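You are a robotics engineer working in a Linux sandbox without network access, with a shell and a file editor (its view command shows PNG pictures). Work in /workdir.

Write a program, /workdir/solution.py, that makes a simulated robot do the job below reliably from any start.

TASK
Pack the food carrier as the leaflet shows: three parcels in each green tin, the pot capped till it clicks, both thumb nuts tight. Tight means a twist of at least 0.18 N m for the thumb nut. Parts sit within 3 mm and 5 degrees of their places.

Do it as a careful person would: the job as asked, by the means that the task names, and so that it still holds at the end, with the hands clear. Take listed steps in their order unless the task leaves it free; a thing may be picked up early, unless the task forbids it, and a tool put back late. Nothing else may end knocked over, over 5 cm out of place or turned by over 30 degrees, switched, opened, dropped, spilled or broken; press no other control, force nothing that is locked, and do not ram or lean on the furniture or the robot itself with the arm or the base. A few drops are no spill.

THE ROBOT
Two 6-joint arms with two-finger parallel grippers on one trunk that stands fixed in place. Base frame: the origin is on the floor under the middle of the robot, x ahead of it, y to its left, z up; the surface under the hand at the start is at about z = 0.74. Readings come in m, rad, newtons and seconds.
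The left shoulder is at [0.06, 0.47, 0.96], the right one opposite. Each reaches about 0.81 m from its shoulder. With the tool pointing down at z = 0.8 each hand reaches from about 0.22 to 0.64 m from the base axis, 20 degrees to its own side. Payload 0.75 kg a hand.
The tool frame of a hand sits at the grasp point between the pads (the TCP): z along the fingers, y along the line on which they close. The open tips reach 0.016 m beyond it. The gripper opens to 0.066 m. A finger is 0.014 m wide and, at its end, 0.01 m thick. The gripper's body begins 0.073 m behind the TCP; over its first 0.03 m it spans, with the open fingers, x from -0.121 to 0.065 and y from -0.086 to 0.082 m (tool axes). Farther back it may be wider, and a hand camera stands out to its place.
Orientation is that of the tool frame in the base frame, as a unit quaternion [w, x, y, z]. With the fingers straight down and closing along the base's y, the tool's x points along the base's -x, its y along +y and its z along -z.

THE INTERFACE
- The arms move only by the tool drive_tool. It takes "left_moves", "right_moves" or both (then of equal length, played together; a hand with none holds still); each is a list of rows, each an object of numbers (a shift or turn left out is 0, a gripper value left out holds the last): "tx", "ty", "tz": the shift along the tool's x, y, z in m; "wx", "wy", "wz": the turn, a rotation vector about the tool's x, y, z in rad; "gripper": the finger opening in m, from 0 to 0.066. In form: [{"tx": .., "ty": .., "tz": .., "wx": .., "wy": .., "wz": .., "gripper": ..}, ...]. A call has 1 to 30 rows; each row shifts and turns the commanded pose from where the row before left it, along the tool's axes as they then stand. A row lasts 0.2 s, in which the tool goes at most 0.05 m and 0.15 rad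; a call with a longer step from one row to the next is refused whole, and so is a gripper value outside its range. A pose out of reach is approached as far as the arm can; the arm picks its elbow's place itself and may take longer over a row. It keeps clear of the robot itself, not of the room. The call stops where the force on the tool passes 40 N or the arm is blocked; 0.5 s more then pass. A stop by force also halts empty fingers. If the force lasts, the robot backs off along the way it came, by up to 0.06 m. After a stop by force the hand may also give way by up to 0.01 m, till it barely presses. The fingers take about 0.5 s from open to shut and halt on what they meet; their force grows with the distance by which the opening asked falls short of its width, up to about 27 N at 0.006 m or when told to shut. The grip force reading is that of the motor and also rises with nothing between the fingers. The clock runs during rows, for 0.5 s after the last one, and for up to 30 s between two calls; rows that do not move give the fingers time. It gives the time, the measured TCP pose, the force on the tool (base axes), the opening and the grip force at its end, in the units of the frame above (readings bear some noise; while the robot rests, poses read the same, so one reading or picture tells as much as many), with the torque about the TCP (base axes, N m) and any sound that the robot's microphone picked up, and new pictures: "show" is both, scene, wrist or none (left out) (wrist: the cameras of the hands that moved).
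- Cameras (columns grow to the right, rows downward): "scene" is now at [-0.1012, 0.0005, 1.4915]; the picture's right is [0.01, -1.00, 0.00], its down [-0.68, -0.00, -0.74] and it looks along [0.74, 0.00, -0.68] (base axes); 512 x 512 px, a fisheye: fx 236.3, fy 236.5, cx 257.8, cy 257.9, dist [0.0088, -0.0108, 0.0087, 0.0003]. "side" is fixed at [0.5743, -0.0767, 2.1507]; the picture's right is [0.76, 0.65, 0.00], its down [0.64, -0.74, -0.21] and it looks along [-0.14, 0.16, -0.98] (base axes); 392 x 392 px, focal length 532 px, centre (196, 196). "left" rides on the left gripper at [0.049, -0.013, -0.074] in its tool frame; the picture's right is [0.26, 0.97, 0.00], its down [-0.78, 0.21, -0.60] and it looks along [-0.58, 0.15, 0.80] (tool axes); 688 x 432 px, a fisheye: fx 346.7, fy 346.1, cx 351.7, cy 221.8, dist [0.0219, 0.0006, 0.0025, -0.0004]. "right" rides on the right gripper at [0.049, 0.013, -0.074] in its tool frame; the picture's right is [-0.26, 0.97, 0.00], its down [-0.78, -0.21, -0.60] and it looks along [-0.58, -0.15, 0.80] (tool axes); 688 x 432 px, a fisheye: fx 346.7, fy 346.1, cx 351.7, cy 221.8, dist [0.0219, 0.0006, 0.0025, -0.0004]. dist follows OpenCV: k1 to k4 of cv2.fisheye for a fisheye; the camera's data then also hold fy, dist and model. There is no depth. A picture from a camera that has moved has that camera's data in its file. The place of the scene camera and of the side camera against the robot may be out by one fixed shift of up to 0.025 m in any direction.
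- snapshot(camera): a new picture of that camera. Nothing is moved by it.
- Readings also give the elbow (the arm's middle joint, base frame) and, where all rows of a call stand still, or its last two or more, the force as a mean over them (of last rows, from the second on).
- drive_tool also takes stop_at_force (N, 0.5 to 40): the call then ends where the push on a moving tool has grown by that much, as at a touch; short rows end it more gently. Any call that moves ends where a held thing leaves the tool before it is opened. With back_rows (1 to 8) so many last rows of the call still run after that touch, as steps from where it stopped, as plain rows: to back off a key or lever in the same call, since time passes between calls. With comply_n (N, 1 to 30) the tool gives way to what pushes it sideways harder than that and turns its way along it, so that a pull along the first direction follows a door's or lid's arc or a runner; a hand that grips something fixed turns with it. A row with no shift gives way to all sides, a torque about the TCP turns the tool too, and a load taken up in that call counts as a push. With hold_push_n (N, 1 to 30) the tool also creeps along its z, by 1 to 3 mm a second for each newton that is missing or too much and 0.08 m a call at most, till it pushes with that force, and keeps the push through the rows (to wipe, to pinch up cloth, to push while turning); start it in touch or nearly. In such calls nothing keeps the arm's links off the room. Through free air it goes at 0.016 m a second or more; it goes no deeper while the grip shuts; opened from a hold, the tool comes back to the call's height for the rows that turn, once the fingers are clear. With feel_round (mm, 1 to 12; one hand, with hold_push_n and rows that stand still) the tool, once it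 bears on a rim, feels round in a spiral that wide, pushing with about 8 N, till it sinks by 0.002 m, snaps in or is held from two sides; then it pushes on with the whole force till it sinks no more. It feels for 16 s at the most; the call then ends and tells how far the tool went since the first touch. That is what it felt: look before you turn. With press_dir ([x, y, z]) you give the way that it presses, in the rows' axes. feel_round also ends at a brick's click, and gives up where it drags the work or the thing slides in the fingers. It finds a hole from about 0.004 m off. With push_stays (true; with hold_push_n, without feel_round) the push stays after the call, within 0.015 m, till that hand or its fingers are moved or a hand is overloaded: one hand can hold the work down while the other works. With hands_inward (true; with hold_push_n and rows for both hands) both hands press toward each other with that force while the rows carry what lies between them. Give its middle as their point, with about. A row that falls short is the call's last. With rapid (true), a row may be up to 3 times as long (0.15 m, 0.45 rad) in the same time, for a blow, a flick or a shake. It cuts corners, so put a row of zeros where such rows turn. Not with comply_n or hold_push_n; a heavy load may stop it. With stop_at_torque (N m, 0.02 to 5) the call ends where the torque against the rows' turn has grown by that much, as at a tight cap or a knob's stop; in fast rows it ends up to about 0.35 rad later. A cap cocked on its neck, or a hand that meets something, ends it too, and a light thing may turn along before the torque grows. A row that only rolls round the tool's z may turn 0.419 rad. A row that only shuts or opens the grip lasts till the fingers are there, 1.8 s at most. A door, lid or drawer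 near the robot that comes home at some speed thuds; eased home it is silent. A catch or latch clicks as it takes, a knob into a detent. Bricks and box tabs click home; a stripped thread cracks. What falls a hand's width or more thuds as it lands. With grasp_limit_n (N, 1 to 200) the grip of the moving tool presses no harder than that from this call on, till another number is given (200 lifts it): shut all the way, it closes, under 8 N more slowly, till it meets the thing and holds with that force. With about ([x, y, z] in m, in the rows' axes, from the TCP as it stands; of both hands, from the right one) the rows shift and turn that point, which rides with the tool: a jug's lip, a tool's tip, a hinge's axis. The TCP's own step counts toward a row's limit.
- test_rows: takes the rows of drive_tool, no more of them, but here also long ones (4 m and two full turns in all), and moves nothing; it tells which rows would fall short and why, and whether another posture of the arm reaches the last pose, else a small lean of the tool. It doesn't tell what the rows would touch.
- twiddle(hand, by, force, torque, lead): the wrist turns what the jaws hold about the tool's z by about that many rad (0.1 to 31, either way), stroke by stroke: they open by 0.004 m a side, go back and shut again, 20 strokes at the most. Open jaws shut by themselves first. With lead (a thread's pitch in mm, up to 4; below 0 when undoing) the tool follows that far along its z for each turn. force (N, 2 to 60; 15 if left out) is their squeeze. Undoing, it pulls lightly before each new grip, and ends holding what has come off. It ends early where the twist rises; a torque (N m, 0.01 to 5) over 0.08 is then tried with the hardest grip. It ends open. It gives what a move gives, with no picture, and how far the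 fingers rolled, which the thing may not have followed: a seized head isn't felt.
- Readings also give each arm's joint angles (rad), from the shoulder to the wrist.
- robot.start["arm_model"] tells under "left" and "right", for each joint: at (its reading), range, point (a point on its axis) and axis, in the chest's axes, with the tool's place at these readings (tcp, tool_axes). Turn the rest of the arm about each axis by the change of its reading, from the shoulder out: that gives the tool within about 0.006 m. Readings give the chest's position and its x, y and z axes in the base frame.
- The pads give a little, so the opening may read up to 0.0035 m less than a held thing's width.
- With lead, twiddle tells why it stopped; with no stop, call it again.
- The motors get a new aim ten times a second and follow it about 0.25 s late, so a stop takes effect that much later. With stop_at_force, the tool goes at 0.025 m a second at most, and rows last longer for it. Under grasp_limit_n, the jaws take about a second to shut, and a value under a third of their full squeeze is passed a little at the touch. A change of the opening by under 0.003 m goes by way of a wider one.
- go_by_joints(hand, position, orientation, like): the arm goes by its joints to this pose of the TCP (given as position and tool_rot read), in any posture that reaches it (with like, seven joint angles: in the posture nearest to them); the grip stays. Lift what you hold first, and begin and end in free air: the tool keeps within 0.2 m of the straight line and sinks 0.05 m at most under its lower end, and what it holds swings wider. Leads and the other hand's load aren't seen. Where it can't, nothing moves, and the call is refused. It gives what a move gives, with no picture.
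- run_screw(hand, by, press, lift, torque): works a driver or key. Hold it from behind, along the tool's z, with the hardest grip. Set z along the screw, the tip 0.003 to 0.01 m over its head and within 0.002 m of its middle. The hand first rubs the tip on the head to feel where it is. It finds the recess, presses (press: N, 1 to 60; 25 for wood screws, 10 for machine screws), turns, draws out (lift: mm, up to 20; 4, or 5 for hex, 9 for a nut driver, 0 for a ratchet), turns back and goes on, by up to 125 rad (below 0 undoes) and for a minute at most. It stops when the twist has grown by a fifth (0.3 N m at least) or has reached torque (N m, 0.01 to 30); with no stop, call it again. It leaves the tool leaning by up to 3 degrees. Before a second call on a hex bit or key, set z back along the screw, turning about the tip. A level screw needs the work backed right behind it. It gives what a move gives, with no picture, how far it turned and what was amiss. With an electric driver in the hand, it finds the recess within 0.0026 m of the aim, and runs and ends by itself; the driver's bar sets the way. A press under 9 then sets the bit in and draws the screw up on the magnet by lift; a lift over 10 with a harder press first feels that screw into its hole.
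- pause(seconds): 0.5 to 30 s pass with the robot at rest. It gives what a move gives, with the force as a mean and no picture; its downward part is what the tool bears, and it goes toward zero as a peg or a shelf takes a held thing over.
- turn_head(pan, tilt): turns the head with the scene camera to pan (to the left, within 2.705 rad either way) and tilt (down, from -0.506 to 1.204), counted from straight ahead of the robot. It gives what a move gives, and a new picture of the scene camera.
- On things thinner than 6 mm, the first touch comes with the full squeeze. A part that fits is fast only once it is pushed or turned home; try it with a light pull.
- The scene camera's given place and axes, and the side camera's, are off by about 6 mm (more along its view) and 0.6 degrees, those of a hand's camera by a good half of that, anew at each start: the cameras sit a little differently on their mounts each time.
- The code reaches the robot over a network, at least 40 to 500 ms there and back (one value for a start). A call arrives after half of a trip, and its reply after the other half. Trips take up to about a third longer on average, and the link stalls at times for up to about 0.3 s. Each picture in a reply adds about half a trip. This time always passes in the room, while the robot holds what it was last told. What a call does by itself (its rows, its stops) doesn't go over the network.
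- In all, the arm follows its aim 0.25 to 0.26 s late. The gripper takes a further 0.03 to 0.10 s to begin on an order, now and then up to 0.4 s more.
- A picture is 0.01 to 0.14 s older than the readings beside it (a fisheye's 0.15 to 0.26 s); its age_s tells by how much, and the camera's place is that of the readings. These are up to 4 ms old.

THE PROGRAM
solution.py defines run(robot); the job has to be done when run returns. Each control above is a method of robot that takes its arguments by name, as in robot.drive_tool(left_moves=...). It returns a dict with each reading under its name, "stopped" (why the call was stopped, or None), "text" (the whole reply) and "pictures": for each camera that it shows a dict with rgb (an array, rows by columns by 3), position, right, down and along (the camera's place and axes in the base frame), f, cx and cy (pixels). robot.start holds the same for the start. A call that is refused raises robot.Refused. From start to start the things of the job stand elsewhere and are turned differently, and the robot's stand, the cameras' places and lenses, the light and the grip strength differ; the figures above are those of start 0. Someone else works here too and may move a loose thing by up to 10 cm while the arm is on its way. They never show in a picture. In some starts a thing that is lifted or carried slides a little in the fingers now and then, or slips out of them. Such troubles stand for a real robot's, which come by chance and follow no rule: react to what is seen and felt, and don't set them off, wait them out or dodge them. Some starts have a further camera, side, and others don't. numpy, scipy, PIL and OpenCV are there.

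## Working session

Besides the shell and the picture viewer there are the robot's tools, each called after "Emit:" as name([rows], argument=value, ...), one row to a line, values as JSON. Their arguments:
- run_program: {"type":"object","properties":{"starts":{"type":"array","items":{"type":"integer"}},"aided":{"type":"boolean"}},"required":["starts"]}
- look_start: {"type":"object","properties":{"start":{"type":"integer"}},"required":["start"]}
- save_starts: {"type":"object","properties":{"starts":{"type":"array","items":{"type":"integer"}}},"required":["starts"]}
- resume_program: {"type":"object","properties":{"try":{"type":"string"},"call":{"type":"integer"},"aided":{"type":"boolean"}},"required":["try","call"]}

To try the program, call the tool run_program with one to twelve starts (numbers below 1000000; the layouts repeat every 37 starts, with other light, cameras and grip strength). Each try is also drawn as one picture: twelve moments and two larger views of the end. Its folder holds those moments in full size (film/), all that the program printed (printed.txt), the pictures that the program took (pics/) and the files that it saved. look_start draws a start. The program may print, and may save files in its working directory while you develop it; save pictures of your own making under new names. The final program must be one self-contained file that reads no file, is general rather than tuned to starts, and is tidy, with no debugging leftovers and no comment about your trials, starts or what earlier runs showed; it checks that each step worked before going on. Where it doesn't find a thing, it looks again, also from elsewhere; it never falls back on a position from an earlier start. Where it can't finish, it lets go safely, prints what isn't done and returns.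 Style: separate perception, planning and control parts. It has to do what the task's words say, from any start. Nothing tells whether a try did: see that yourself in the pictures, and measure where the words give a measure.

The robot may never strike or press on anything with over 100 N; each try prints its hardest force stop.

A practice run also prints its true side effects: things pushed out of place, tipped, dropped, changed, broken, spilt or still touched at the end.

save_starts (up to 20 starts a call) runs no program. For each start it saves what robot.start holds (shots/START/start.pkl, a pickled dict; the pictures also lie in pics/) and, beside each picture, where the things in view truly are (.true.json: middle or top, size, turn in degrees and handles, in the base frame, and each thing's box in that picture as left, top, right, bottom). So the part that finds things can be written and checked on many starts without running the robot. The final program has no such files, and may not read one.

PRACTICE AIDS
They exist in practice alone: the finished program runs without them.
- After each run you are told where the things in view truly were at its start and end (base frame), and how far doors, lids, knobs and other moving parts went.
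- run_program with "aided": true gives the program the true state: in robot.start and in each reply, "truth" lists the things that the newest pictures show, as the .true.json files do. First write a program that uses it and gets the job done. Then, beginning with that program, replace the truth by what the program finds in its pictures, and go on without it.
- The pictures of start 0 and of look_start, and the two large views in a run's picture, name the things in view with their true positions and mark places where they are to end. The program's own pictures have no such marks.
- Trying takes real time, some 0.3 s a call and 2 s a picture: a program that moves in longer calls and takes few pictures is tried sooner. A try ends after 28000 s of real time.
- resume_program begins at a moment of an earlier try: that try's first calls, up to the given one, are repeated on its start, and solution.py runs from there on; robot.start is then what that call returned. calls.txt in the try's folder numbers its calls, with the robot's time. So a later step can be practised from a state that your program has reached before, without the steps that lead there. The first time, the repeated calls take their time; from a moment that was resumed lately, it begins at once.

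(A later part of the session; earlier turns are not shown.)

```bash
cd /workdir && cat src/l_plan.py src/l_room.py
```

```text
# ======================================================================================
# Planning: grips, views and relays
# ======================================================================================

ANY_YAW = tuple(np.arange(0, 360, 15) * DEG)
BOTH_WAYS = (0.0, np.pi)
FINGERTIP_Z, PAD_X = 16 * MM, 3.5 * MM
FINGERTIP = np.array([6 * MM, 0, FINGERTIP_Z])


@dataclass(frozen=True)
class Handling:
    """How a kind of part is gripped. A hold is (x, y, yaw, cost); the turns are those that leave the part the same."""
    holds: tuple
    turns: tuple
    tips: float
    opening: float
    widths: tuple
    force: float
    easy_pitch: float = 30 * DEG
    rolls: tuple = (0.0,)
    easy_roll: float = 15 * DEG
    pad_x: float = PAD_X


def wall_holds(angles):
    """On a tin's wall at these angles from the ear behind the hand, with the tool's y toward the tin's middle."""
    return tuple((*heading(ear + angle * DEG)[:2] * 64.5 * MM, ear + (angle + 90) * DEG, ((angle - 90) / 45) ** 2)
                 for angle in angles for ear in BOTH_WAYS)


def middle_holds(yaws, offsets=(0.0,)):
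    return tuple((x, 0.0, yaw, (x / (14 * MM)) ** 2) for yaw in yaws for x in offsets)


TIN_HANDLING = Handling(wall_holds(range(35, 120, 10)), BOTH_WAYS, 13 * MM, 28 * MM, (1.5 * MM, 7 * MM), 200, 15 * DEG)
HANDLING = {
    GREEN_TIN: TIN_HANDLING,
    SAUCE_TIN: TIN_HANDLING,
    LID: Handling(middle_holds(BOTH_WAYS), BOTH_WAYS, 29 * MM, 34 * MM, (4 * MM, 18 * MM), 200, 25 * DEG, tuple(np.arange(-30, 31, 10) * DEG)),
    PARCEL: Handling(middle_holds(BOTH_WAYS, np.arange(-15, 16, 5) * MM), BOTH_WAYS, 6 * MM, 42 * MM, (20 * MM, 33 * MM), 15,
                     rolls=(-12 * DEG, 0.0, 12 * DEG), easy_roll=7 * DEG),
    POT: Handling(middle_holds(ANY_YAW), ANY_YAW, 11 * MM, 64 * MM, (38 * MM, 51 * MM), 15, 20 * DEG),
    CAP: Handling(middle_holds(ANY_YAW), ANY_YAW, 1.2 * MM, 66 * MM, (49 * MM, 58 * MM), 200, 15 * DEG),
    NUT: Handling(middle_holds(ANY_YAW), ANY_YAW, 6 * MM, 42 * MM, (20 * MM, 28 * MM), 20, pad_x=1 * MM),
}


@functools.cache
def grips_of(kind):
    """The tool's poses on a part, in the part's axes, and the cost of each."""
    way, grips, costs = HANDLING[kind], [], []
    tips = np.array(list(itertools.product((-2 * MM, 9 * MM), (-way.opening / 2, way.opening / 2), [FINGERTIP_Z])))
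    for (x, y, yaw, cost), pitch, roll in itertools.product(way.holds, np.arange(-35, 51, 5) * DEG, way.rolls):
        tool = pose(rotation=turn(heading(yaw) * roll)) @ tool_down((0, 0, 0), yaw, pitch)
        pad, heights = apply(tool, (way.pad_x, 0, FINGERTIP_Z - 4 * MM)), apply(tool, tips)[:, 2]
        grips.append(shifted(tool, (x - pad[0], y - pad[1], max(way.tips - heights.mean(), min(way.tips, 2.5 * MM) - heights.min()))))
        costs.append(cost + (pitch / way.easy_pitch) ** 2 + (roll / way.easy_roll) ** 2)
    return np.array(grips), np.array(costs)


@dataclass
class Transfer:
    """Which arm takes a thing with which grip, and where the thing is to go."""
    cost: float
    arm: str
    grip: np.ndarray
    goal: np.ndarray
    is_relay: bool = False


class Planner:
    """Chooses grips, spots to pass things on, and camera poses."""

    RELAY_COST, FAR_COST, MOST_POSES = 3.0, 6.0, 2400

    def __init__(self, cameras):
        self.cameras = cameras
        self.reaches = {name: Reach(camera.chain) for name, camera in cameras.items()}

    def hidden_ear(self, grips):
        """For each grip on a tin, by how many pixels the ear behind the hand lies outside the left camera's picture."""
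        camera = self.cameras['left']
        ears = np.array([apply(inverse(grip @ camera.mount.pose), (np.sign(grip[0, 0]) * S.rod_x, 0, S.ear_z)) for grip in grips])
        pixels = camera.lens.pixels(ears)
        return np.maximum(20 - pixels, pixels + 20 - camera.lens.size).max(1).clip(0)

    def strain(self, name, tools):
        """The strain at these poses and a little above them."""
        reach = self.reaches[name]
        return np.maximum(reach.strain(tools), reach.strain(tools + pose(UP * 60 * MM) - np.eye(4)))

    def with_crowding(self, name, tools, costs, room, opening, beyond=2.0):
        """Adds a cost for coming near obstacles. Poses that cost so much more than the best one are ruled out."""
        total, order = np.full(len(tools), np.inf), np.argsort(costs)
        order = order[np.isfinite(costs[order])]
        if len(order) > self.MOST_POSES:
            order = order[(np.arange(self.MOST_POSES) ** (np.log(len(order)) / np.log(self.MOST_POSES))).astype(int)]
        for first in range(0, len(order), 200):
            chosen = order[first:first + 200]
            if costs[chosen[0]] > total.min() + beyond:
                break
            gaps = room.gaps(points_of(self.reaches[name], tools[chosen], hand_points(name, opening)))
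            total[chosen] = costs[chosen] + np.where(gaps > 0, 8 * np.exp(-gaps / (4 * MM)), 20 - gaps / MM)
        return total

    def cheapest(self, tools, costs, room, opening):
        """For each row of the left tool's poses, the cost and the index of the one that is best, crowding included."""
        rows, best = np.arange(len(tools))[:, None], np.argsort(costs, 1)[:, :3]
        totals = self.with_crowding('left', tools[rows, best].reshape(-1, 4, 4), costs[rows, best].ravel(), room, opening, np.inf).reshape(best.shape)
        return totals.min(1), best[rows[:, 0], totals.argmin(1)]

    def placings(self, kind, goals, room, opening, steepest):
        """For each grip of the left hand, the cost of the best way to put a part at one of these goals, and that goal."""
        grips, costs = grips_of(kind)
        if kind in TINS:
            costs = costs + (self.hidden_ear(grips) / (60 if kind is GREEN_TIN else 4)) ** 2
        tools, costs = goals @ grips[:, None], np.where(np.arccos(-grips[:, 2, 2].clip(-1, 1)) < steepest, costs, np.inf)
        totals, best = self.cheapest(tools, costs[:, None] + self.strain('left', tools), room, opening)
        return totals, goals[best]

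    def transfers(self, thing, placings, room, spots):
        """Ways to bring a thing to its goal or nearer to it, the best first."""
        way, (grips, costs), (placing_costs, goals) = HANDLING[thing.kind], grips_of(thing.kind), placings
        tools = thing.pose @ grips
        direct = self.with_crowding('left', tools, self.strain('left', tools) + placing_costs, room, way.opening)
        found = [Transfer(direct[k], 'left', grips[k], goals[k]) for k in np.argsort(direct)[:12]]
        if direct.min() > self.RELAY_COST + placing_costs.min():
            rests, onward = self.rests(thing, spots, placing_costs, room)
            for name in self.reaches:
                picks = self.with_crowding(name, tools, self.strain(name, tools) + costs, room, way.opening)
                chosen = np.argsort(picks)[:80]
                pairs = (rests[:, None] @ grips[chosen]).reshape(-1, 4, 4)
                totals = self.strain(name, pairs) + (onward[:, None] + picks[chosen] + self.RELAY_COST).ravel()
                totals = self.with_crowding(name, pairs, totals, room, way.opening)
                found += [Transfer(totals[k], name, grips[chosen[k % len(chosen)]], rests[k // len(chosen)], True) for k in np.argsort(totals)[:240:24]]
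        return sorted((transfer for transfer in found if np.isfinite(transfer.cost)), key=lambda transfer: transfer.cost)

    def rests(self, thing, spots, placing_costs, room):
        """Poses in which a thing could wait for the left hand, and what it would cost from each."""
        left = self.reaches['left'].shoulder
        spots = spots[flat_distance(spots, left) < flat_distance(thing.position, left) + 20 * MM]
        spots = spots[np.argsort(flat_distance(spots, thing.position) + 8 * np.maximum(flat_distance(spots, left) - 0.52, 0))]
        spots = np.vstack([spots[:60:3], spots[np.argsort(flat_distance(spots, thing.position) + flat_distance(spots, self.reaches['right'].shoulder)
                                                          + 2.5 * flat_distance(spots, left).clip(0.52))][:120:4]])
        rests = np.array([upright(*spot, yaw_of(thing.pose) + yaw) for spot in spots for yaw in np.arange(0, 360, 30) * DEG]).reshape(-1, 4, 4)
        usable = np.argsort(placing_costs)[:60]
        tools = rests[:, None] @ grips_of(thing.kind)[0][usable]
        onward = self.cheapest(tools, self.strain('left', tools) + placing_costs[usable], room, HANDLING[thing.kind].opening)[0]
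        return rests, np.minimum(onward, placing_costs.min() + 8 + 60 * (flat_distance(rests[:, :3, 3], left) - 0.5).clip(0))

    def resting_place(self, name, thing, grip, room, spots):
        """Where a held thing can best be set down."""
        spots = spots[np.argsort(flat_distance(spots, thing.position))][:300:3]
        rests = np.array([upright(*spot, yaw) for spot in spots for yaw in ANY_YAW[::2]]).reshape(-1, 4, 4)
        costs = self.strain(name, rests @ grip) + flat_distance(rests[:, :3, 3], thing.position) / 0.1
        costs = self.with_crowding(name, rests @ grip, costs, room, HANDLING[thing.kind].opening)
        return rests[costs.argmin()]

    def touch(self, name, point, room):
        """The cost and the pose of the best way to put a hand's shut fingertips on a point from above."""
        outward = self.reaches[name].outward(point)
        angles = np.array(list(itertools.product(np.arange(-90, 91, 15), np.arange(0, 46, 5)))) * DEG
        tools = np.array([tool_down(point, outward + swing, pitch) @ pose(-FINGERTIP) for swing, pitch in angles])
        costs = self.strain(name, tools) + (angles[:, 0] / (60 * DEG)) ** 2 + (angles[:, 1] / (20 * DEG)) ** 2
        costs = self.with_crowding(name, tools, costs, room, 0.0)
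        return costs.min(), tools[costs.argmin()]

    def grip_cost(self, name, kind, placed):
        grips, costs = grips_of(kind)
        return (self.strain(name, placed @ grips) + costs).min()

    def is_far(self, thing):
        return min(self.grip_cost(name, thing.kind, thing.pose) for name in self.reaches) > self.FAR_COST

    def pull(self, thing, room, ground):
        """The arm that can slide a thing to where it is easier to grip, and the shift; None if there is no such way."""
        best = np.inf, None
        for name, reach in self.reaches.items() if thing.kind in (PARCEL, CAP, NUT) else ():
            effort = self.touch(name, thing.position + UP * thing.kind.height, room)[0]
            for swing, length in itertools.product(np.arange(-45, 46, 15) * DEG, np.arange(40, 181, 20) * MM):
                shift = -length * heading(reach.outward(thing.position) + swing)
                way = apply(thing.pose, foot_points(thing.kind)) + shift * np.linspace(0.2, 1, 12)[:, None, None]
                if np.isfinite(effort) and ground.is_flat(way).all() and room.gaps(way + UP * 2 * MM).min() > 3 * MM:
                    cost = effort + length / 0.05 + min(20, self.grip_cost(name, thing.kind, shifted(thing.pose, shift)))
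                    best = min(best, (cost, (name, shift)), key=lambda entry: entry[0])
        return best[1]

    def views(self, name, room, point, distance, yaw, aside=18 * DEG):
        """A few poses from which a hand's camera sees a point from this distance and about along this yaw, the best first."""
        sight = self.cameras[name].mount.pose[:3, 3] * (1, 0.5, 1) + distance * np.array([-np.sin(aside), 0, np.cos(aside)])
        angles = np.array(list(itertools.product(np.arange(-180, 180, 15), np.arange(-15, 51, 5)))) * DEG
        tools = np.array([tool_down(point, yaw + swing, pitch) @ pose(-sight) for swing, pitch in angles])
        costs = self.reaches[name].strain(tools) + (angles[:, 0] / (50 * DEG)) ** 2 + (angles[:, 1] / (20 * DEG) + 0.5) ** 2
        gaps = room.gaps(points_of(self.reaches[name], tools, hand_points(name, WIDEST_OPENING)))
        costs += np.where(gaps > 15 * MM, 0, np.inf)
        return [tools[k] for k in np.argsort(costs)[:40:10] if np.isfinite(costs[k])]


# ======================================================================================
# Planning: what an arm reaches, and what it has to keep clear of
# ======================================================================================

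class Reach:
    """Which tool poses suit an arm. Its methods take stacks of poses."""

    def __init__(self, chain):
        self.chain = chain
        shoulder, elbow, wrist = chain.points[[1, 2, 4]]
        self.upper, self.fore, self.hand = np.linalg.norm([elbow - shoulder, wrist - elbow, chain.tool[:3, 3] - wrist], axis=1)
        self.longest = 0.977 * (self.upper + self.fore)

    @property
    def shoulder(self):
        return self.chain.base.pose[:3, 3]

    def outward(self, point):
        return np.arctan2(*(point - self.shoulder)[1::-1])

    def wrists(self, tools):
        """Where the wrist is, seen from the shoulder."""
        return tools[..., :3, 3] - self.hand * tools[..., :3, 2] - self.shoulder

    def forearms(self, tools):
        wrists = self.wrists(tools)
        span = np.linalg.norm(wrists, axis=-1, keepdims=True)
        dip = np.arccos(np.clip((span ** 2 + self.fore ** 2 - self.upper ** 2) / (2 * span * self.fore), -1, 1)) - np.arcsin(wrists[..., 2:] / span)
        return unit(wrists * (1, 1, 0)) * np.cos(dip) - UP * np.sin(dip)

    def wrist_angles(self, tools):
        """The forearm's roll, the wrist's bend and the hand's twist."""
        forearms, fingers, closing = self.forearms(tools), tools[..., :3, 2], tools[..., :3, 1]
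        hinge = unit(np.cross(forearms, fingers))
        roll, bend = np.arccos(np.clip([dot(hinge, unit(np.cross(UP, forearms))), dot(forearms, fingers)], -1, 1))
        return roll, bend, np.arctan2(dot(np.cross(closing, hinge), fingers), dot(closing, hinge))

    def strain(self, tools):
        """A cost that rises toward each of the arm's limits and is infinite beyond them."""
        wrists, (roll, bend, twist) = self.wrists(tools), self.wrist_angles(tools)
        ranges = [(np.linalg.norm(wrists, axis=-1), 0.5, self.longest), (flat_distance(wrists, 0), 0.34, 0.19), (roll, 0, 75 * DEG),
                  (bend, 45 * DEG, 14 * DEG), (bend, 95 * DEG, 116 * DEG), (np.abs(twist), 90 * DEG, 160 * DEG)]
        shares = np.maximum([(value - easy) / (limit - easy) for value, easy, limit in ranges], 0)
        return np.where(shares.max(0) < 1, 2 * (shares ** 4).sum(0), np.inf)

    def bearings(self, tool):
        """The wrist's bearing from the shoulder, and the hand's yaw counted so that it never winds past the wrist's stops."""
        x, y, _ = self.wrists(tool)
        rough = np.arctan2(y, x) + self.wrist_angles(tool)[2]
        return np.arctan2(y, x), rough + wrapped(np.arctan2(-tool[0, 1], tool[1, 1]) - rough)

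    def sweep(self, start, goal):
        """Poses from one to the other, on an arc round the shoulder and at the start's height."""
        (bearing, yaw), (last_bearing, last_yaw) = self.bearings(start), self.bearings(goal)
        radius, last_radius = flat_distance(self.wrists(np.array([start, goal])), 0)
        rest = rotvec_of(turn(UP * (yaw - last_yaw)) @ goal[:3, :3] @ start[:3, :3].T)
        count = 2 + int(max(flat_distance(start[:3, 3], goal[:3, 3]) / 0.015, abs(last_yaw - yaw) / 0.1, np.linalg.norm(rest) / 0.1))
        tools = []
        for share in np.linspace(0, 1, count):
            rotation = turn(UP * (last_yaw - yaw) * share) @ turn(rest * share) @ start[:3, :3]
            wrist = self.shoulder + heading(bearing + (last_bearing - bearing) * share) * (radius + (last_radius - radius) * share)
            tools.append(at_height(pose(wrist + self.hand * rotation[:, 2], rotation), start[2, 3]))
        return np.array(tools)

    def drawn_in(self, tools):
        """These poses, each drawn toward the shoulder as far as is needed to reach it."""
        wrists, tools = self.wrists(tools), tools.copy()
        beyond = flat_distance(wrists, 0) - np.sqrt((self.longest + 3 * MM) ** 2 - wrists[:, 2] ** 2)
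        tools[:, :3, 3] -= unit(wrists * (1, 1, 0)) * np.maximum(beyond, 0)[:, None]
        return tools


def slab(z, x_from, x_to, y_from, y_to):
    """Points that fill a level rectangle; it is given in mm."""
    x, y = (np.linspace(a, b, 1 + int(np.ceil(abs(b - a) / 7))) for a, b in ((x_from, x_to), (y_from, y_to)))
    return np.array(list(itertools.product(x, y, [z]))) * MM


@functools.cache
def hand_points(name, opening):
    """Points on those faces of a hand that can meet something below it, in the tool's axes."""
    sections = [(16, -3, 10, 10), (6, -5, 11, 10), (-6, -9, 13, 11), (-20, -14, 17, 17), (-40, -24, 26, 24), (-60, -30, 30, 28)]
    finger = np.vstack([slab(z, a, b, 0, thickness) for z, a, b, thickness in sections]) + (0, opening / 2, 0)
    lens = -13 if name == 'left' else 13
    rail = [slab(-73, -24, 24, -84, 84), slab(-98, -38, -30, -84, 84), slab(-98, 30, 38, -84, 84)]
    camera = [slab(-68, 42, 65, lens - 14, lens + 14), slab(-85, 30, 65, lens - 20, lens + 20), slab(-120, 45, 65, -35, 35)]
    box = [slab(-90, -105, -95, -25, 25), slab(-96, -88, -88, -25, 25), slab(-100, -81, -74, -25, 25), slab(-106, -67, -45, -25, 25), slab(-108, -120, -112, -25, 25)]
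    return np.vstack([finger, finger * (1, -1, 1), *rail, *camera, *box])


@dataclass(frozen=True)
class Solid:
    """An upright box with round edges, or a ring, as a part of a thing."""
    radius: float
    top: float
    x: float = 0.0
    y: float = 0.0
    half_x: float = 0.0
    half_y: float = 0.0
    hollow: float = -1.0

    def gaps(self, points):
        x, y, z = points.T
        along, across = np.maximum(np.abs(x - self.x) - self.half_x, 0), np.maximum(np.abs(y - self.y) - self.half_y, 0)
        distance = np.sqrt(along ** 2 + across ** 2)
        return np.maximum(np.maximum(distance - self.radius, self.hollow - distance), z - self.top)


def at_both_rods(radius, top):
    return [Solid(radius, top, side * S.rod_x) for side in (-1, 1)]


TIN_SOLIDS = [Solid(67 * MM, 38 * MM), *at_both_rods(S.ear_r, S.ear_z)]
TIN_FROM_INSIDE = [Solid(85 * MM, 38 * MM, hollow=66 * MM)]
SOLIDS = {
    FRAME: [Solid(S.plate_r, S.plate_z), *at_both_rods(13 * MM, S.plate_z), *at_both_rods(5 * MM, S.rod_z)],
    GREEN_TIN: TIN_SOLIDS,
    SAUCE_TIN: TIN_SOLIDS,
    LID: [Solid(67 * MM, 14 * MM), Solid(7 * MM, 44 * MM, half_x=36 * MM), *at_both_rods(S.ear_r, S.lid_ear_z)],
    PARCEL: [Solid(2 * MM, 17 * MM, half_x=31 * MM, half_y=12.5 * MM)],
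    POT: [Solid(S.pot_r, 26 * MM)],
    CAP: [Solid(S.cap_r, 10 * MM)],
    NUT: [Solid(S.nut_r, 16 * MM)],
}


@functools.cache
def foot_points(kind):
    """Points that fill a part's underside."""
    grid = slab(0, -88, 88, -66, 66) if kind in ROUND_PARTS else slab(0, -33, 33, -33, 33)
    return grid[np.min([solid.gaps(grid) for solid in SOLIDS[kind]], 0) < 4 * MM]


class Room:
    """The obstacles on the table, for a hand that works at the focus."""

    AMPLE = 27 * MM

    def __init__(self, ground, things, focus=None):
        self.leaflet, self.bodies = ground and ground.leaflet, []
        for thing in things:
            inside = focus is not None and thing.kind in TINS and flat_distance(focus, thing.position) < 55 * MM
            self.bodies.append((thing.pose, TIN_FROM_INSIDE if inside else SOLIDS[thing.kind]))
        if ground:
            (x, y), top = TRAY_HALF_SIZE - 3 * MM, TRAY_RIM_Z - TABLE_Z
            self.bodies.append((ground.tray, [rim for side in (-1, 1) for rim in (
                Solid(3 * MM, top, x=side * x, half_y=y), Solid(3 * MM, top, y=side * y, half_x=x))]))

    def gaps(self, points):
        """How far each row of points stays from all obstacles."""
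        flat = points.reshape(-1, 3)
        (x, y, z), gaps = flat.T.astype(np.float32), np.full(len(flat), self.AMPLE)
        for placed, solids in self.bodies:
            extent = max(np.hypot(abs(s.x) + s.half_x, abs(s.y) + s.half_y) + s.radius for s in solids) + self.AMPLE
            near = np.flatnonzero(z < float(placed[2, 3] + max(s.top for s in solids) + self.AMPLE))
            near = near[(x[near] - placed[0, 3]) ** 2 + (y[near] - placed[1, 3]) ** 2 < extent ** 2]
            local = apply(inverse(placed), flat[near])
            gaps[near] = np.min([gaps[near]] + [solid.gaps(local) for solid in solids], 0)
        gaps = np.minimum(gaps, np.maximum(x - PLATFORM_FRONT_X, z - PLATFORM_TOP_Z))
        if self.leaflet is not None:
            x, y, z = apply(inverse(self.leaflet), flat).T
            sides = z * np.sin(LEAFLET_LEAN) - x * np.cos(LEAFLET_LEAN), np.abs(y) - LEAFLET_HALF_WIDTH, z - LEAFLET_HEIGHT
            gaps = np.minimum(gaps, np.max(sides, 0))
        return gaps.reshape(points.shape[:-1]).min(-1)


def points_of(reach, tools, body):
    """Where the points of a body that rides on the tool are at each of these poses, with those of the forearm's underside."""
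    forearms = reach.forearms(tools)[:, None]
    side = unit(np.cross(UP, forearms))
    axis = reach.shoulder + reach.wrists(tools)[:, None] - forearms * np.linspace(0, 0.2, 11)[:, None]
    forearm = [axis + np.cross(side, forearms) * 35 * MM + side * offset for offset in (-25 * MM, 0, 25 * MM)]
    return np.concatenate([body @ np.swapaxes(tools[:, :3, :3], 1, 2) + tools[:, None, :3, 3], *forearm], 1)


def route(reach, room, body, start, goal, low, margin=25 * MM):
    """The legs from one pose to another: up, across and down. A low route stays no higher than is needed."""
    tools = reach.sweep(start, goal)
    heights = np.full(len(tools), min(start[2, 3], goal[2, 3]))
    heights[[0, -1]] = start[2, 3], goal[2, 3] + 12 * MM
    if not low:
        climb = 15 * MM * np.arange(len(tools))
        heights = np.minimum(heights.max(), np.minimum(heights[0] + climb, heights[-1] + climb[::-1]))
        heights[[0, -1]] = start[2, 3], goal[2, 3] + 12 * MM
    for _ in range(30):
        tools[:, 2, 3] = heights
        short = room.gaps(points_of(reach, reach.drawn_in(tools), body)) < margin
        if not short.any():
            break
        heights += short * 10 * MM
    heights = np.minimum(np.maximum.accumulate(heights), np.maximum.accumulate(heights[::-1])[::-1])
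    ahead = np.abs(np.arange(len(tools))[:, None] - np.arange(len(tools)))
    tools[:, 2, 3] = (heights - 15 * MM * np.maximum(ahead - 2, 0)).max(1)
    tools = reach.drawn_in(tools)
    return [[tools[0]], list(tools[1:]), [goal]]
```

```bash
cd /workdir && cat src/m_arm.py src/n_handle.py
```

```text
# ======================================================================================
# Control: moving an arm
# ======================================================================================

class Trouble(Exception):
    """A step did not go as planned."""


class Missing(Exception):
    """A part is nowhere to be seen."""


class Arm:
    """Moves one arm along true poses of its tool, and keeps what it last reported."""

    ROW_KEYS = ('tx', 'ty', 'tz', 'wx', 'wy', 'wz')
    ROW_SHIFT, ROW_TURN, MOST_ROWS = 28 * MM, 0.09, 30
    EASING = (0.57, 0.86, 1.0)

    def __init__(self, robot, name):
        start = robot.start
        self.robot, self.name, self.clicks = robot, name, 0
        chest = pose(start['chest position'], Rotation.from_matrix(np.array(start['chest axes']).T).as_matrix())
        self.chain = Chain(start['arm_model'][name], chest)
        self._read(start)
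        self.camera = HandCamera(self.chain, start['pictures'][name], self.joints)
        self.aim, self.lead = self.joints, np.zeros(6)

    def _read(self, reply):
        joints = np.array(reply[f'{self.name}_joint angles'])[self.chain.used]
        tool, jacobian = self.chain.forward(joints)
        self.joints = joints + np.linalg.pinv(jacobian[:3]) @ (reply[f'{self.name}_position'] - tool[:3, 3])
        self.opening, self.squeeze = reply[f'{self.name}_grip_width'], reply[f'{self.name}_finger_force']
        self.stopped = reply.get('stopped') or ('fell short' if 'hand out of reach' in reply.get('text', '') else None)
        self.clicks += any(sound in str(reply.get('heard')) for sound in ('snap', 'click'))
        self.bearing = reply[f'{self.name}_force'][2]
        self.twist = -dot(np.array(reply[f'{self.name}_wrist_torque']), tool[:3, 2])
        self.force, self.text = np.array(reply[f'{self.name}_force']), reply.get('text', '')  #dev

    @property
    def pose(self):
        return self.chain.true_forward(self.joints)[0]

    @property
    def aimed(self):
        return self.chain.true_forward(self.aim)[0]

    def rebase(self):
        """From now on, moves are counted from where the tool has got to."""
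        self.aim = self.joints

    def _span(self, step):
        """How many rows a step takes at the full pace."""
        return max(np.linalg.norm(step[:3]) / self.ROW_SHIFT, np.linalg.norm(step[3:]) / self.ROW_TURN, 1e-6)

    def _spaced(self, leg, pace):
        """The poses of a leg, one a row, with a gentle start and stop."""
        steps = [difference(b, a) for a, b in zip(leg, leg[1:])]
        way = np.r_[0, np.cumsum([self._span(step) for step in steps])]
        shares = np.linspace(0, 1, int(np.ceil(way[-1] / pace)) + 1)[1:]
        places = np.interp(way[-1] * shares * (0.3 + 0.7 * shares * (3 - 2 * shares)), way, np.arange(len(leg)))
        return [nudged(leg[k], steps[k] * (place - k)) for place in places for k in [min(int(place), len(steps) - 1)]]

    def _command(self, joints, lead):
        """The pose to ask for. Friction makes each joint trail, the shoulder more the farther the arm reaches."""
        reach = flat_distance(self.chain.forward(joints)[0][:3, 3], self.chain.shoulder)
        return self.chain.forward(joints + lead * np.array([0.1, 0.1 + 1.35 * reach, 0.4, 0.08, 0.2, 0.12]) * DEG)[0]

    def _commands(self, legs, pace):
        """The poses to ask for along these legs, each a list of poses, and the aim and lead that they leave."""
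        aim, lead, tool = self.aim, self.lead, self.aimed
        commands = [self._command(aim, lead)]
        for leg in legs:
            for tool in self._spaced([tool, *leg], pace):
                joints = self.chain.solve(tool, aim)
                if joints is None or np.abs(joints - aim).max() > 0.45:
                    raise Trouble(f'the {self.name} arm has no smooth way there')
                aim, lead = joints, np.clip(lead + (joints - aim) / (0.05 * DEG), -1, 1)
                last = commands[-1]
                step = difference(self._command(aim, lead), last)
                count = int(np.ceil(self._span(step) / (1.4 * pace)))
                commands += [nudged(last, step * share) for share in np.linspace(0, 1, count + 1)[1:]]
        step = difference(commands[-1], commands[-2])
        commands[-1:] = [nudged(commands[-2], step * share) for share in self.EASING]
        return commands, aim, lead

    def _rows(self, commands):
        steps = [inverse(a) @ b for a, b in zip(commands, commands[1:])]
        return [dict(zip(self.ROW_KEYS, map(float, np.r_[step[:3, 3], rotvec_of(step)]))) for step in steps]

    def reaches(self, *legs):
        """Whether the robot says that it can follow these legs."""
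        try:
            commands = self._commands(legs, 1.0)[0]
            picks = np.unique(np.rint(np.linspace(0, len(commands) - 1, self.MOST_ROWS + 1)).astype(int))
            reply = self.robot.test_rows(**{f'{self.name}_moves': self._rows([commands[k] for k in picks])})
        except (Trouble, self.robot.Refused):
            return False
        note('test', reply['text'][:300] if 'every row is in reach' not in reply['text'] else 'ok')  #dev
        return 'every row is in reach' in reply['text']

    def _drive(self, rows, **options):
        for first in range(0, len(rows), self.MOST_ROWS):
            try:
                self._read(self.robot.drive_tool(**{f'{self.name}_moves': rows[first:first + self.MOST_ROWS]}, **options))
            except self.robot.Refused as refusal:
                self.stopped = f'was refused: {refusal}'
            note_move(self)  #dev
            if self.stopped:
                self.rebase()
                break

    def follow(self, *legs, pace=1.0, opening=None, **options):
        commands, self.aim, self.lead = self._commands(legs, pace)
        rows = self._rows(commands)
        if opening is not None:
            rows[0]['gripper'] = opening
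        self._drive(rows + [{}], **options)

    def move(self, *goals, **options):
        self.follow(*([goal] for goal in goals), **options)

    def trim(self, shift):
        """Shifts the pose that is asked for, with no regard to friction."""
        self._drive([dict(zip(self.ROW_KEYS, map(float, shift @ self.pose[:3, :3])))])

    def relax(self):
        """Takes back what was asked for on account of friction, so that the joints do not creep on."""
        commands, self.lead = [self._command(self.aim, lead) for lead in (self.lead, np.zeros(6))], np.zeros(6)
        self._drive(self._rows(commands))
        self.rebase()

    def roll_to(self, angle, step=0.4, **options):
        """Turns the last joint alone."""
        count = int(np.ceil(abs(self.aim[5] - angle) / step))
        rows = [{'wz': float(self.aim[5] - angle) / count} for _ in range(count)]
        self.aim = np.r_[self.aim[:5], angle]
        self._drive(rows + [{}], **options)

    def hold_still(self):
        """Takes new readings at rest, and counts further moves from there."""
        self._drive([{}])
        self.rebase()

    def grip(self, opening, **options):
        self._drive([{'gripper': opening}, {}], **options)

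    def look(self):
        rgb = self.robot.snapshot(camera=self.name)['pictures'][self.name]['rgb']
        picture = Picture(self.camera, rgb, self.joints, self.opening)
        note_picture(picture)  #dev
        return picture


# ======================================================================================
# Control: looking, picking up and putting down
# ======================================================================================

# Poses of the tool for the survey and for waiting: x, y, z, and yaw and pitch in degrees.
SURVEY_VIEWS = {
    'left': [(0.32, 0.15, 1.02, 0, -10), (0.42, 0.05, 0.97, 80, 0), (0.48, 0.30, 0.97, 90, 0), (0.34, 0.45, 1.02, 0, -15),
             (0.46, 0.62, 0.97, -80, 0), (0.46, 0.36, 1.0, -150, 0), (0.32, 0.40, 0.96, -80, 0)],
    'right': [(0.33, -0.30, 1.02, 0, -15), (0.48, -0.25, 0.97, 10, 0), (0.48, -0.25, 0.97, 90, 0), (0.32, -0.22, 0.97, 90, 0),
              (0.32, -0.03, 0.97, 75, 10), (0.32, -0.03, 1.02, 0, -10), (0.44, -0.10, 0.98, -70, 0)],
}
WAITING = {'left': (0.33, 0.5, 1.03, 0, 0), 'right': (0.3, -0.35, 1.03, 0, 0)}


def tool_at(x, y, z, yaw, pitch):
    return tool_down((x, y, z), yaw * DEG, pitch * DEG)


class Hands:
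    """Both arms, of which one works while the other waits, and the thing that it holds."""

    def __init__(self, robot, scene):
        self.arms = {name: Arm(robot, name) for name in ('left', 'right')}
        self.planner = Planner({name: arm.camera for name, arm in self.arms.items()})
        self.scene, self.arm = scene, self.arms['right']
        self.held, self.grip = None, None

    @property
    def reach(self):
        return self.planner.reaches[self.arm.name]

    def room(self, without=None, focus=None):
        return Room(self.scene.ground, [thing for thing in self.scene.things if thing is not without], focus)

    def free_spots(self, thing):
        """Where there is room to set a thing down."""
        radius = max(thing.kind.half_size) + 22 * MM * (thing.kind in ROUND_PARTS)
        spots = self.scene.ground.free_spots(radius + 8 * MM)
        return spots[self.room(thing).gaps(spots[:, None] + UP * 12 * MM + circle(radius, 0, 24)[0]) > 16 * MM]

    # ---- Moves

    def check(self):
        if self.held:
            self.held.pose = self.arm.pose @ inverse(self.grip)
            if self.arm.opening < HANDLING[self.held.kind].widths[0]:
                raise Trouble(f'the {self.held.kind.name} has slipped out of the fingers')
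        if self.arm.stopped:
            raise Trouble(f'the {self.arm.name} arm {self.arm.stopped}')

    def move(self, *goals, **options):
        self.arm.move(*goals, **options)
        self.check()

    def rise(self, height):
        self.arm.rebase()
        self.move(self.reach.drawn_in(raised(self.arm.pose, height)[None])[0], pace=0.5)

    def lower(self, goal, tolerance=1.5 * MM):
        """Goes slowly down to a pose, and makes up for what the arm misses of its height unless it has touched something."""
        self.move(goal, pace=0.25)
        excess = self.arm.pose[2, 3] - goal[2, 3]
        if excess < -2 * tolerance:
            self.arm.rebase()
            self.move(raised(goal, 4 * MM), goal, pace=0.1)
        elif tolerance < excess < 6 * MM and self.arm.bearing < 12:
            self.arm.rebase()
            self.move(goal, pace=0.1)
        if self.arm.pose[2, 3] - goal[2, 3] > 3.5 * MM:
            raise Trouble(f'something is in the way of the {self.arm.name} hand')

    def settle(self, goal, tolerance):
        """Brings the tool onto a pose that it is near. Each try comes slowly from above, so that the joints lag alike."""
        for _ in range(5):
            self.arm.rebase()
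            error = difference(self.arm.pose, goal)
            if np.hypot(*error[:2]) + 0.03 * np.linalg.norm(error[3:]) < tolerance:
                break
            self.move(raised(goal, 4 * MM), goal, pace=0.1)
        self.arm.rebase()

    def way_to(self, goal, opening=0.0, carried=None):
        """Legs to a pose that keep clear of all that is known and that the robot says it can follow, or None."""
        arm, (thing, grip) = self.arm, carried or (self.held, self.grip)
        body, room = hand_points(arm.name, round(max(arm.opening, opening), 3)), self.room(thing)
        if thing:
            body = np.vstack([body, apply(inverse(grip), foot_points(thing.kind))])
        for stops in ([arm.aimed, goal], [arm.aimed, tool_at(*WAITING[arm.name]), goal]):
            legs = [leg for start, end in zip(stops, stops[1:]) for leg in route(self.reach, room, body, start, end, self.held is not None)]
            if arm.reaches(*legs):
                return legs
        return None

    def travel(self, *choices, opening=None):
        """Goes to the first of these poses that there is a way to."""
        for goal in choices:
            legs = self.way_to(goal, opening or 0.0)
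            if legs:
                self.arm.follow(*legs, opening=opening)
                self.check()
                return self.arm.rebase()
        raise Trouble(f'the {self.arm.name} arm cannot go there')

    def park(self):
        self.travel(tool_at(*WAITING[self.arm.name]))

    def use(self, name):
        if self.arm.name != name:
            self.park()
            self.arm = self.arms[name]

    # ---- Looks

    def look_from(self, *choices):
        self.travel(*choices, opening=WIDEST_OPENING)
        return self.arm.look()

    def look_at(self, point, distance, yaw, aside=18 * DEG):
        return self.look_from(*self.planner.views(self.arm.name, self.room(), point, distance, yaw, aside))

    def survey(self):
        survey = Survey([arm.camera for arm in self.arms.values()])
        for name, views in SURVEY_VIEWS.items():
            self.use(name)
            for view in views:
                survey.add(self.look_from(tool_at(*view), raised(tool_at(*view), 20 * MM)))
                for arm in self.arms.values():
                    arm.rebase()
        self.scene.chart(survey)

    def search(self, kind, near):
        """Finds a thing: first round the point where it was last known, then all over the table."""
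        names = sorted(self.arms, key=lambda name: flat_distance(self.arms[name].chain.shoulder, near) - 0.15 * (name == self.arm.name))
        spot, outward = np.r_[near[:2], self.scene.level(kind, near)], self.planner.reaches[names[0]].outward(near)
        looks = [(names[0], self.planner.views(names[0], self.room(), spot, 0.3, outward + swing * DEG)) for swing in (0, 80, -80)]
        looks += [(name, [tool_at(*view)]) for name in names for view in SURVEY_VIEWS[name]]
        for name, views in looks:
            self.use(name)
            views = [view for view in views[:2] if self.way_to(view, WIDEST_OPENING)]
            thing = views and self.scene.discover(self.look_from(views[0]), kind, near)
            if thing:
                note_thing('found', thing)  #dev
                return thing
        raise Missing(f'no {kind.name} can be found')

    def find_again(self, thing):
        self.scene.loose.remove(thing)
        thing.pose = self.search(thing.kind, thing.position).pose
        self.scene.loose.append(thing)

    def inspect(self):
        """A picture of the carrier from above, by which its pose is brought up to date."""
        self.use('left')
        for swing, distance in ((0, 0.15), (0, 0.24), (60 * DEG, 0.24)):
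            frame = self.scene.frame
            outward = self.reach.outward(frame.position)
            yaw = outward + wrapped(yaw_of(frame.pose) + np.pi / 2 + swing - outward, np.pi)
            picture = self.look_at(frame.position + UP * S.rod_z, distance, yaw, 17 * DEG)
            if self.scene.follow_carrier(picture):
                note_thing('frame', frame)  #dev
                return picture
        raise Trouble('the carrier is not where it was')

    def confirm(self, thing, picture, spread, least=0.4):
        if not refit(picture, [thing], spread, least=least):
            raise Trouble(f'the {thing.kind.name} is not where it was')

    def measure_held(self):
        """Finds how the thing sits in the fingers. Returns the picture, with what the thing hides marked."""
        arm, thing = self.arm, self.held
        picture, thing.pose = arm.look(), arm.pose @ inverse(self.grip)
        if not refit_held(picture, thing, apply(arm.pose, (PAD_X, 0, FINGERTIP_Z - 4 * MM))):
            raise Trouble(f'the {thing.kind.name} has shifted in the fingers')
        self.grip = inverse(thing.pose) @ arm.pose
        note_thing('held', thing)  #dev
        outline = foot_points(thing.kind)
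        picture.hide(apply(thing.pose, np.vstack([outline, outline + UP * thing.kind.level])))
        return picture

    # ---- Gripping

    def pick_up(self, thing, grip):
        arm, way, large = self.arm, HANDLING[thing.kind], thing.kind in ROUND_PARTS
        tool, above = thing.pose @ grip, thing.kind.height - way.tips + 10 * MM
        if large:
            picture = self.look_at(thing.position + UP * thing.kind.level, 0.25, np.arctan2(-tool[0, 1], tool[1, 1]), 20 * DEG)
        else:
            picture = self.look_from(raised(tool, 60 * MM))
        self.confirm(thing, picture, spread_of(5, 0.3, 0.1, 5))
        note_thing('seen', thing)  #dev
        if large:
            self.travel(raised(thing.pose @ grip, above), opening=way.opening)
        else:
            self.move(raised(thing.pose @ grip, above), pace=0.6, opening=way.opening)
        self.confirm(thing, arm.look(), spread_of(2, 0.3, 0.1, 0.3 if large else 2), 0.15)
        note_thing('near', thing)  #dev
        self.settle(raised(thing.pose @ grip, above), 2 * MM)
        self.lower(thing.pose @ grip, min(0.7 * way.tips, 2 * MM))
        arm.grip(0.0, grasp_limit_n=way.force)
        if not way.widths[0] < arm.opening < way.widths[1]:
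            raise Trouble(f'the fingers missed the {thing.kind.name}')
        self.held, self.grip = thing, inverse(thing.pose) @ arm.pose
        self.move(raised(thing.pose @ grip, 35 * MM), pace=0.5)
        self.measure_held()

    def let_go(self, play=12 * MM):
        """Opens the fingers and draws them up. If they then prove to be wedged in something, they go back and try with less play."""
        self.check()
        arm, width, release = self.arm, self.arm.opening, self.arm.pose
        opening, self.held = min(width + play, WIDEST_OPENING), None
        arm.grip(opening)
        self.rise(45 * MM)
        if arm.opening < opening - 2 * MM:
            self.move(raised(release, 2 * MM), pace=0.25)
            arm.grip(width + 1 * MM)
            self.rise(45 * MM)

    def set_down(self, rest):
        thing = self.held
        self.travel(raised(rest @ self.grip, 20 * MM))
        with contextlib.suppress(Trouble):
            self.measure_held()
        tool = rest @ self.grip
        lowest = apply(tool, hand_points(self.arm.name, round(self.arm.opening, 3)))[:, 2].min()
        self.move(raised(tool, max(0.0, rest[2, 3] - lowest)), pace=0.25)
        self.let_go()
        thing.pose = upright(*thing.position[:2], rest[2, 3], yaw_of(thing.pose))

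    def choose(self, thing, transfers):
        """The first of these transfers whose poses the robot says that it reaches, or None."""
        for transfer in transfers:
            self.use(transfer.arm)
            if all(self.way_to(placed @ transfer.grip, carried=(thing, transfer.grip)) for placed in (thing.pose, transfer.goal)):
                return transfer
        return None

    def fetch(self, thing, placings):
        """Gets a thing into the left hand, in stages if need be. Returns the goal that suits the grip."""
        for _ in range(5):
            room = self.room(thing, thing.position)
            transfer = self.choose(thing, self.planner.transfers(thing, placings, room, self.free_spots(thing)))
            pull = (transfer is None or self.planner.is_far(thing)) and self.planner.pull(thing, room, self.scene.ground)
            if pull:
                note('pull', thing.kind.name, pull[0], pull[1] * 1e3, transfer and transfer.cost)  #dev
                self.pull(thing, *pull)
            elif transfer:
                note('plan', thing.kind.name, transfer.arm, 'relay' if transfer.is_relay else 'direct', transfer.cost, 'tilt', tilt_of(transfer.grip) / DEG, 'grip', transfer.grip[:3, 3] * 1e3, 'goal', transfer.goal[:3, 3] * 1e3)  #dev
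                self.pick_up(thing, transfer.grip)
                if not transfer.is_relay:
                    return transfer.goal
                self.set_down(transfer.goal)
            else:
                break
        raise Trouble(f'the {thing.kind.name} is out of reach')

    def come_free(self):
        """Ends with an empty hand in free air, whatever went wrong. A thing that is still held is set down."""
        arm, thing = self.arm, self.held
        arm.hold_still()
        if thing and arm.opening > HANDLING[thing.kind].widths[0]:
            self.rise(10 * MM)
            self.set_down(self.planner.resting_place(arm.name, thing, self.grip, self.room(thing), self.free_spots(thing)))
        else:
            self.held = None
            if arm.opening > 1 * MM and arm.squeeze > 5:
                arm.grip(min(arm.opening + 6 * MM, WIDEST_OPENING))
            self.rise(50 * MM)

    # ---- Work with shut fingertips

    def poise(self, thing, point):
        """Brings the shut fingertips just over a point on a thing. Returns the pose in which they would touch it."""
        tool = self.planner.touch(self.arm.name, point, self.room(thing, point))[1]
        self.travel(raised(tool, 30 * MM), opening=0.0)
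        self.move(raised(tool, 10 * MM), pace=0.4)
        self.settle(raised(tool, 10 * MM), 1.5 * MM)
        return tool

    def press(self, thing, point):
        """Presses ever harder on a point of a thing till it clicks."""
        arm, clicks, tool = self.arm, self.arm.clicks, self.poise(thing, point)
        for depth in np.array([4, 7, 10, 13]) * MM:
            arm.move(raised(tool, -depth), pace=0.15)
            if arm.clicks > clicks or arm.stopped:
                break
        self.move(raised(tool, 40 * MM), pace=0.4)

    def slide(self, thing, point, shift):
        """Bears lightly on a point of a thing and draws it along. The arm rises once it is under way, so it aims deeper then."""
        arm, tool = self.arm, raised(self.poise(thing, point), -3 * MM)
        self.move(tool, pace=0.15)
        start, share = arm.pose[:3, 3], min(1.0, 20 * MM / np.linalg.norm(shift))
        sunk = raised(tool, -0.25 * share * np.linalg.norm(shift))
        arm.follow([shifted(sunk, share * shift), shifted(sunk, shift)], pace=0.2)
        self.check()
        for _ in range(3):
            rest = (start + shift - arm.pose[:3, 3]) * (1, 1, 0)
            if 0.5 * MM < np.linalg.norm(rest) < 5 * MM:
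                arm.trim(rest)
        note_thing('slid', thing, (arm.pose[:3, 3] - start) * 1e3)  #dev
        thing.pose = shifted(thing.pose, shift)
        self.rise(40 * MM)

    def pull(self, thing, name, shift):
        """Slides a thing that is too far away to be gripped nearer."""
        self.use(name)
        self.confirm(thing, self.look_at(thing.position, 0.2, self.reach.outward(thing.position), 30 * DEG), spread_of(5, 0.3, 0.1, 5))
        note_thing('seen', thing)  #dev
        self.slide(thing, thing.position + UP * thing.kind.height, shift)
        self.find_again(thing)
```

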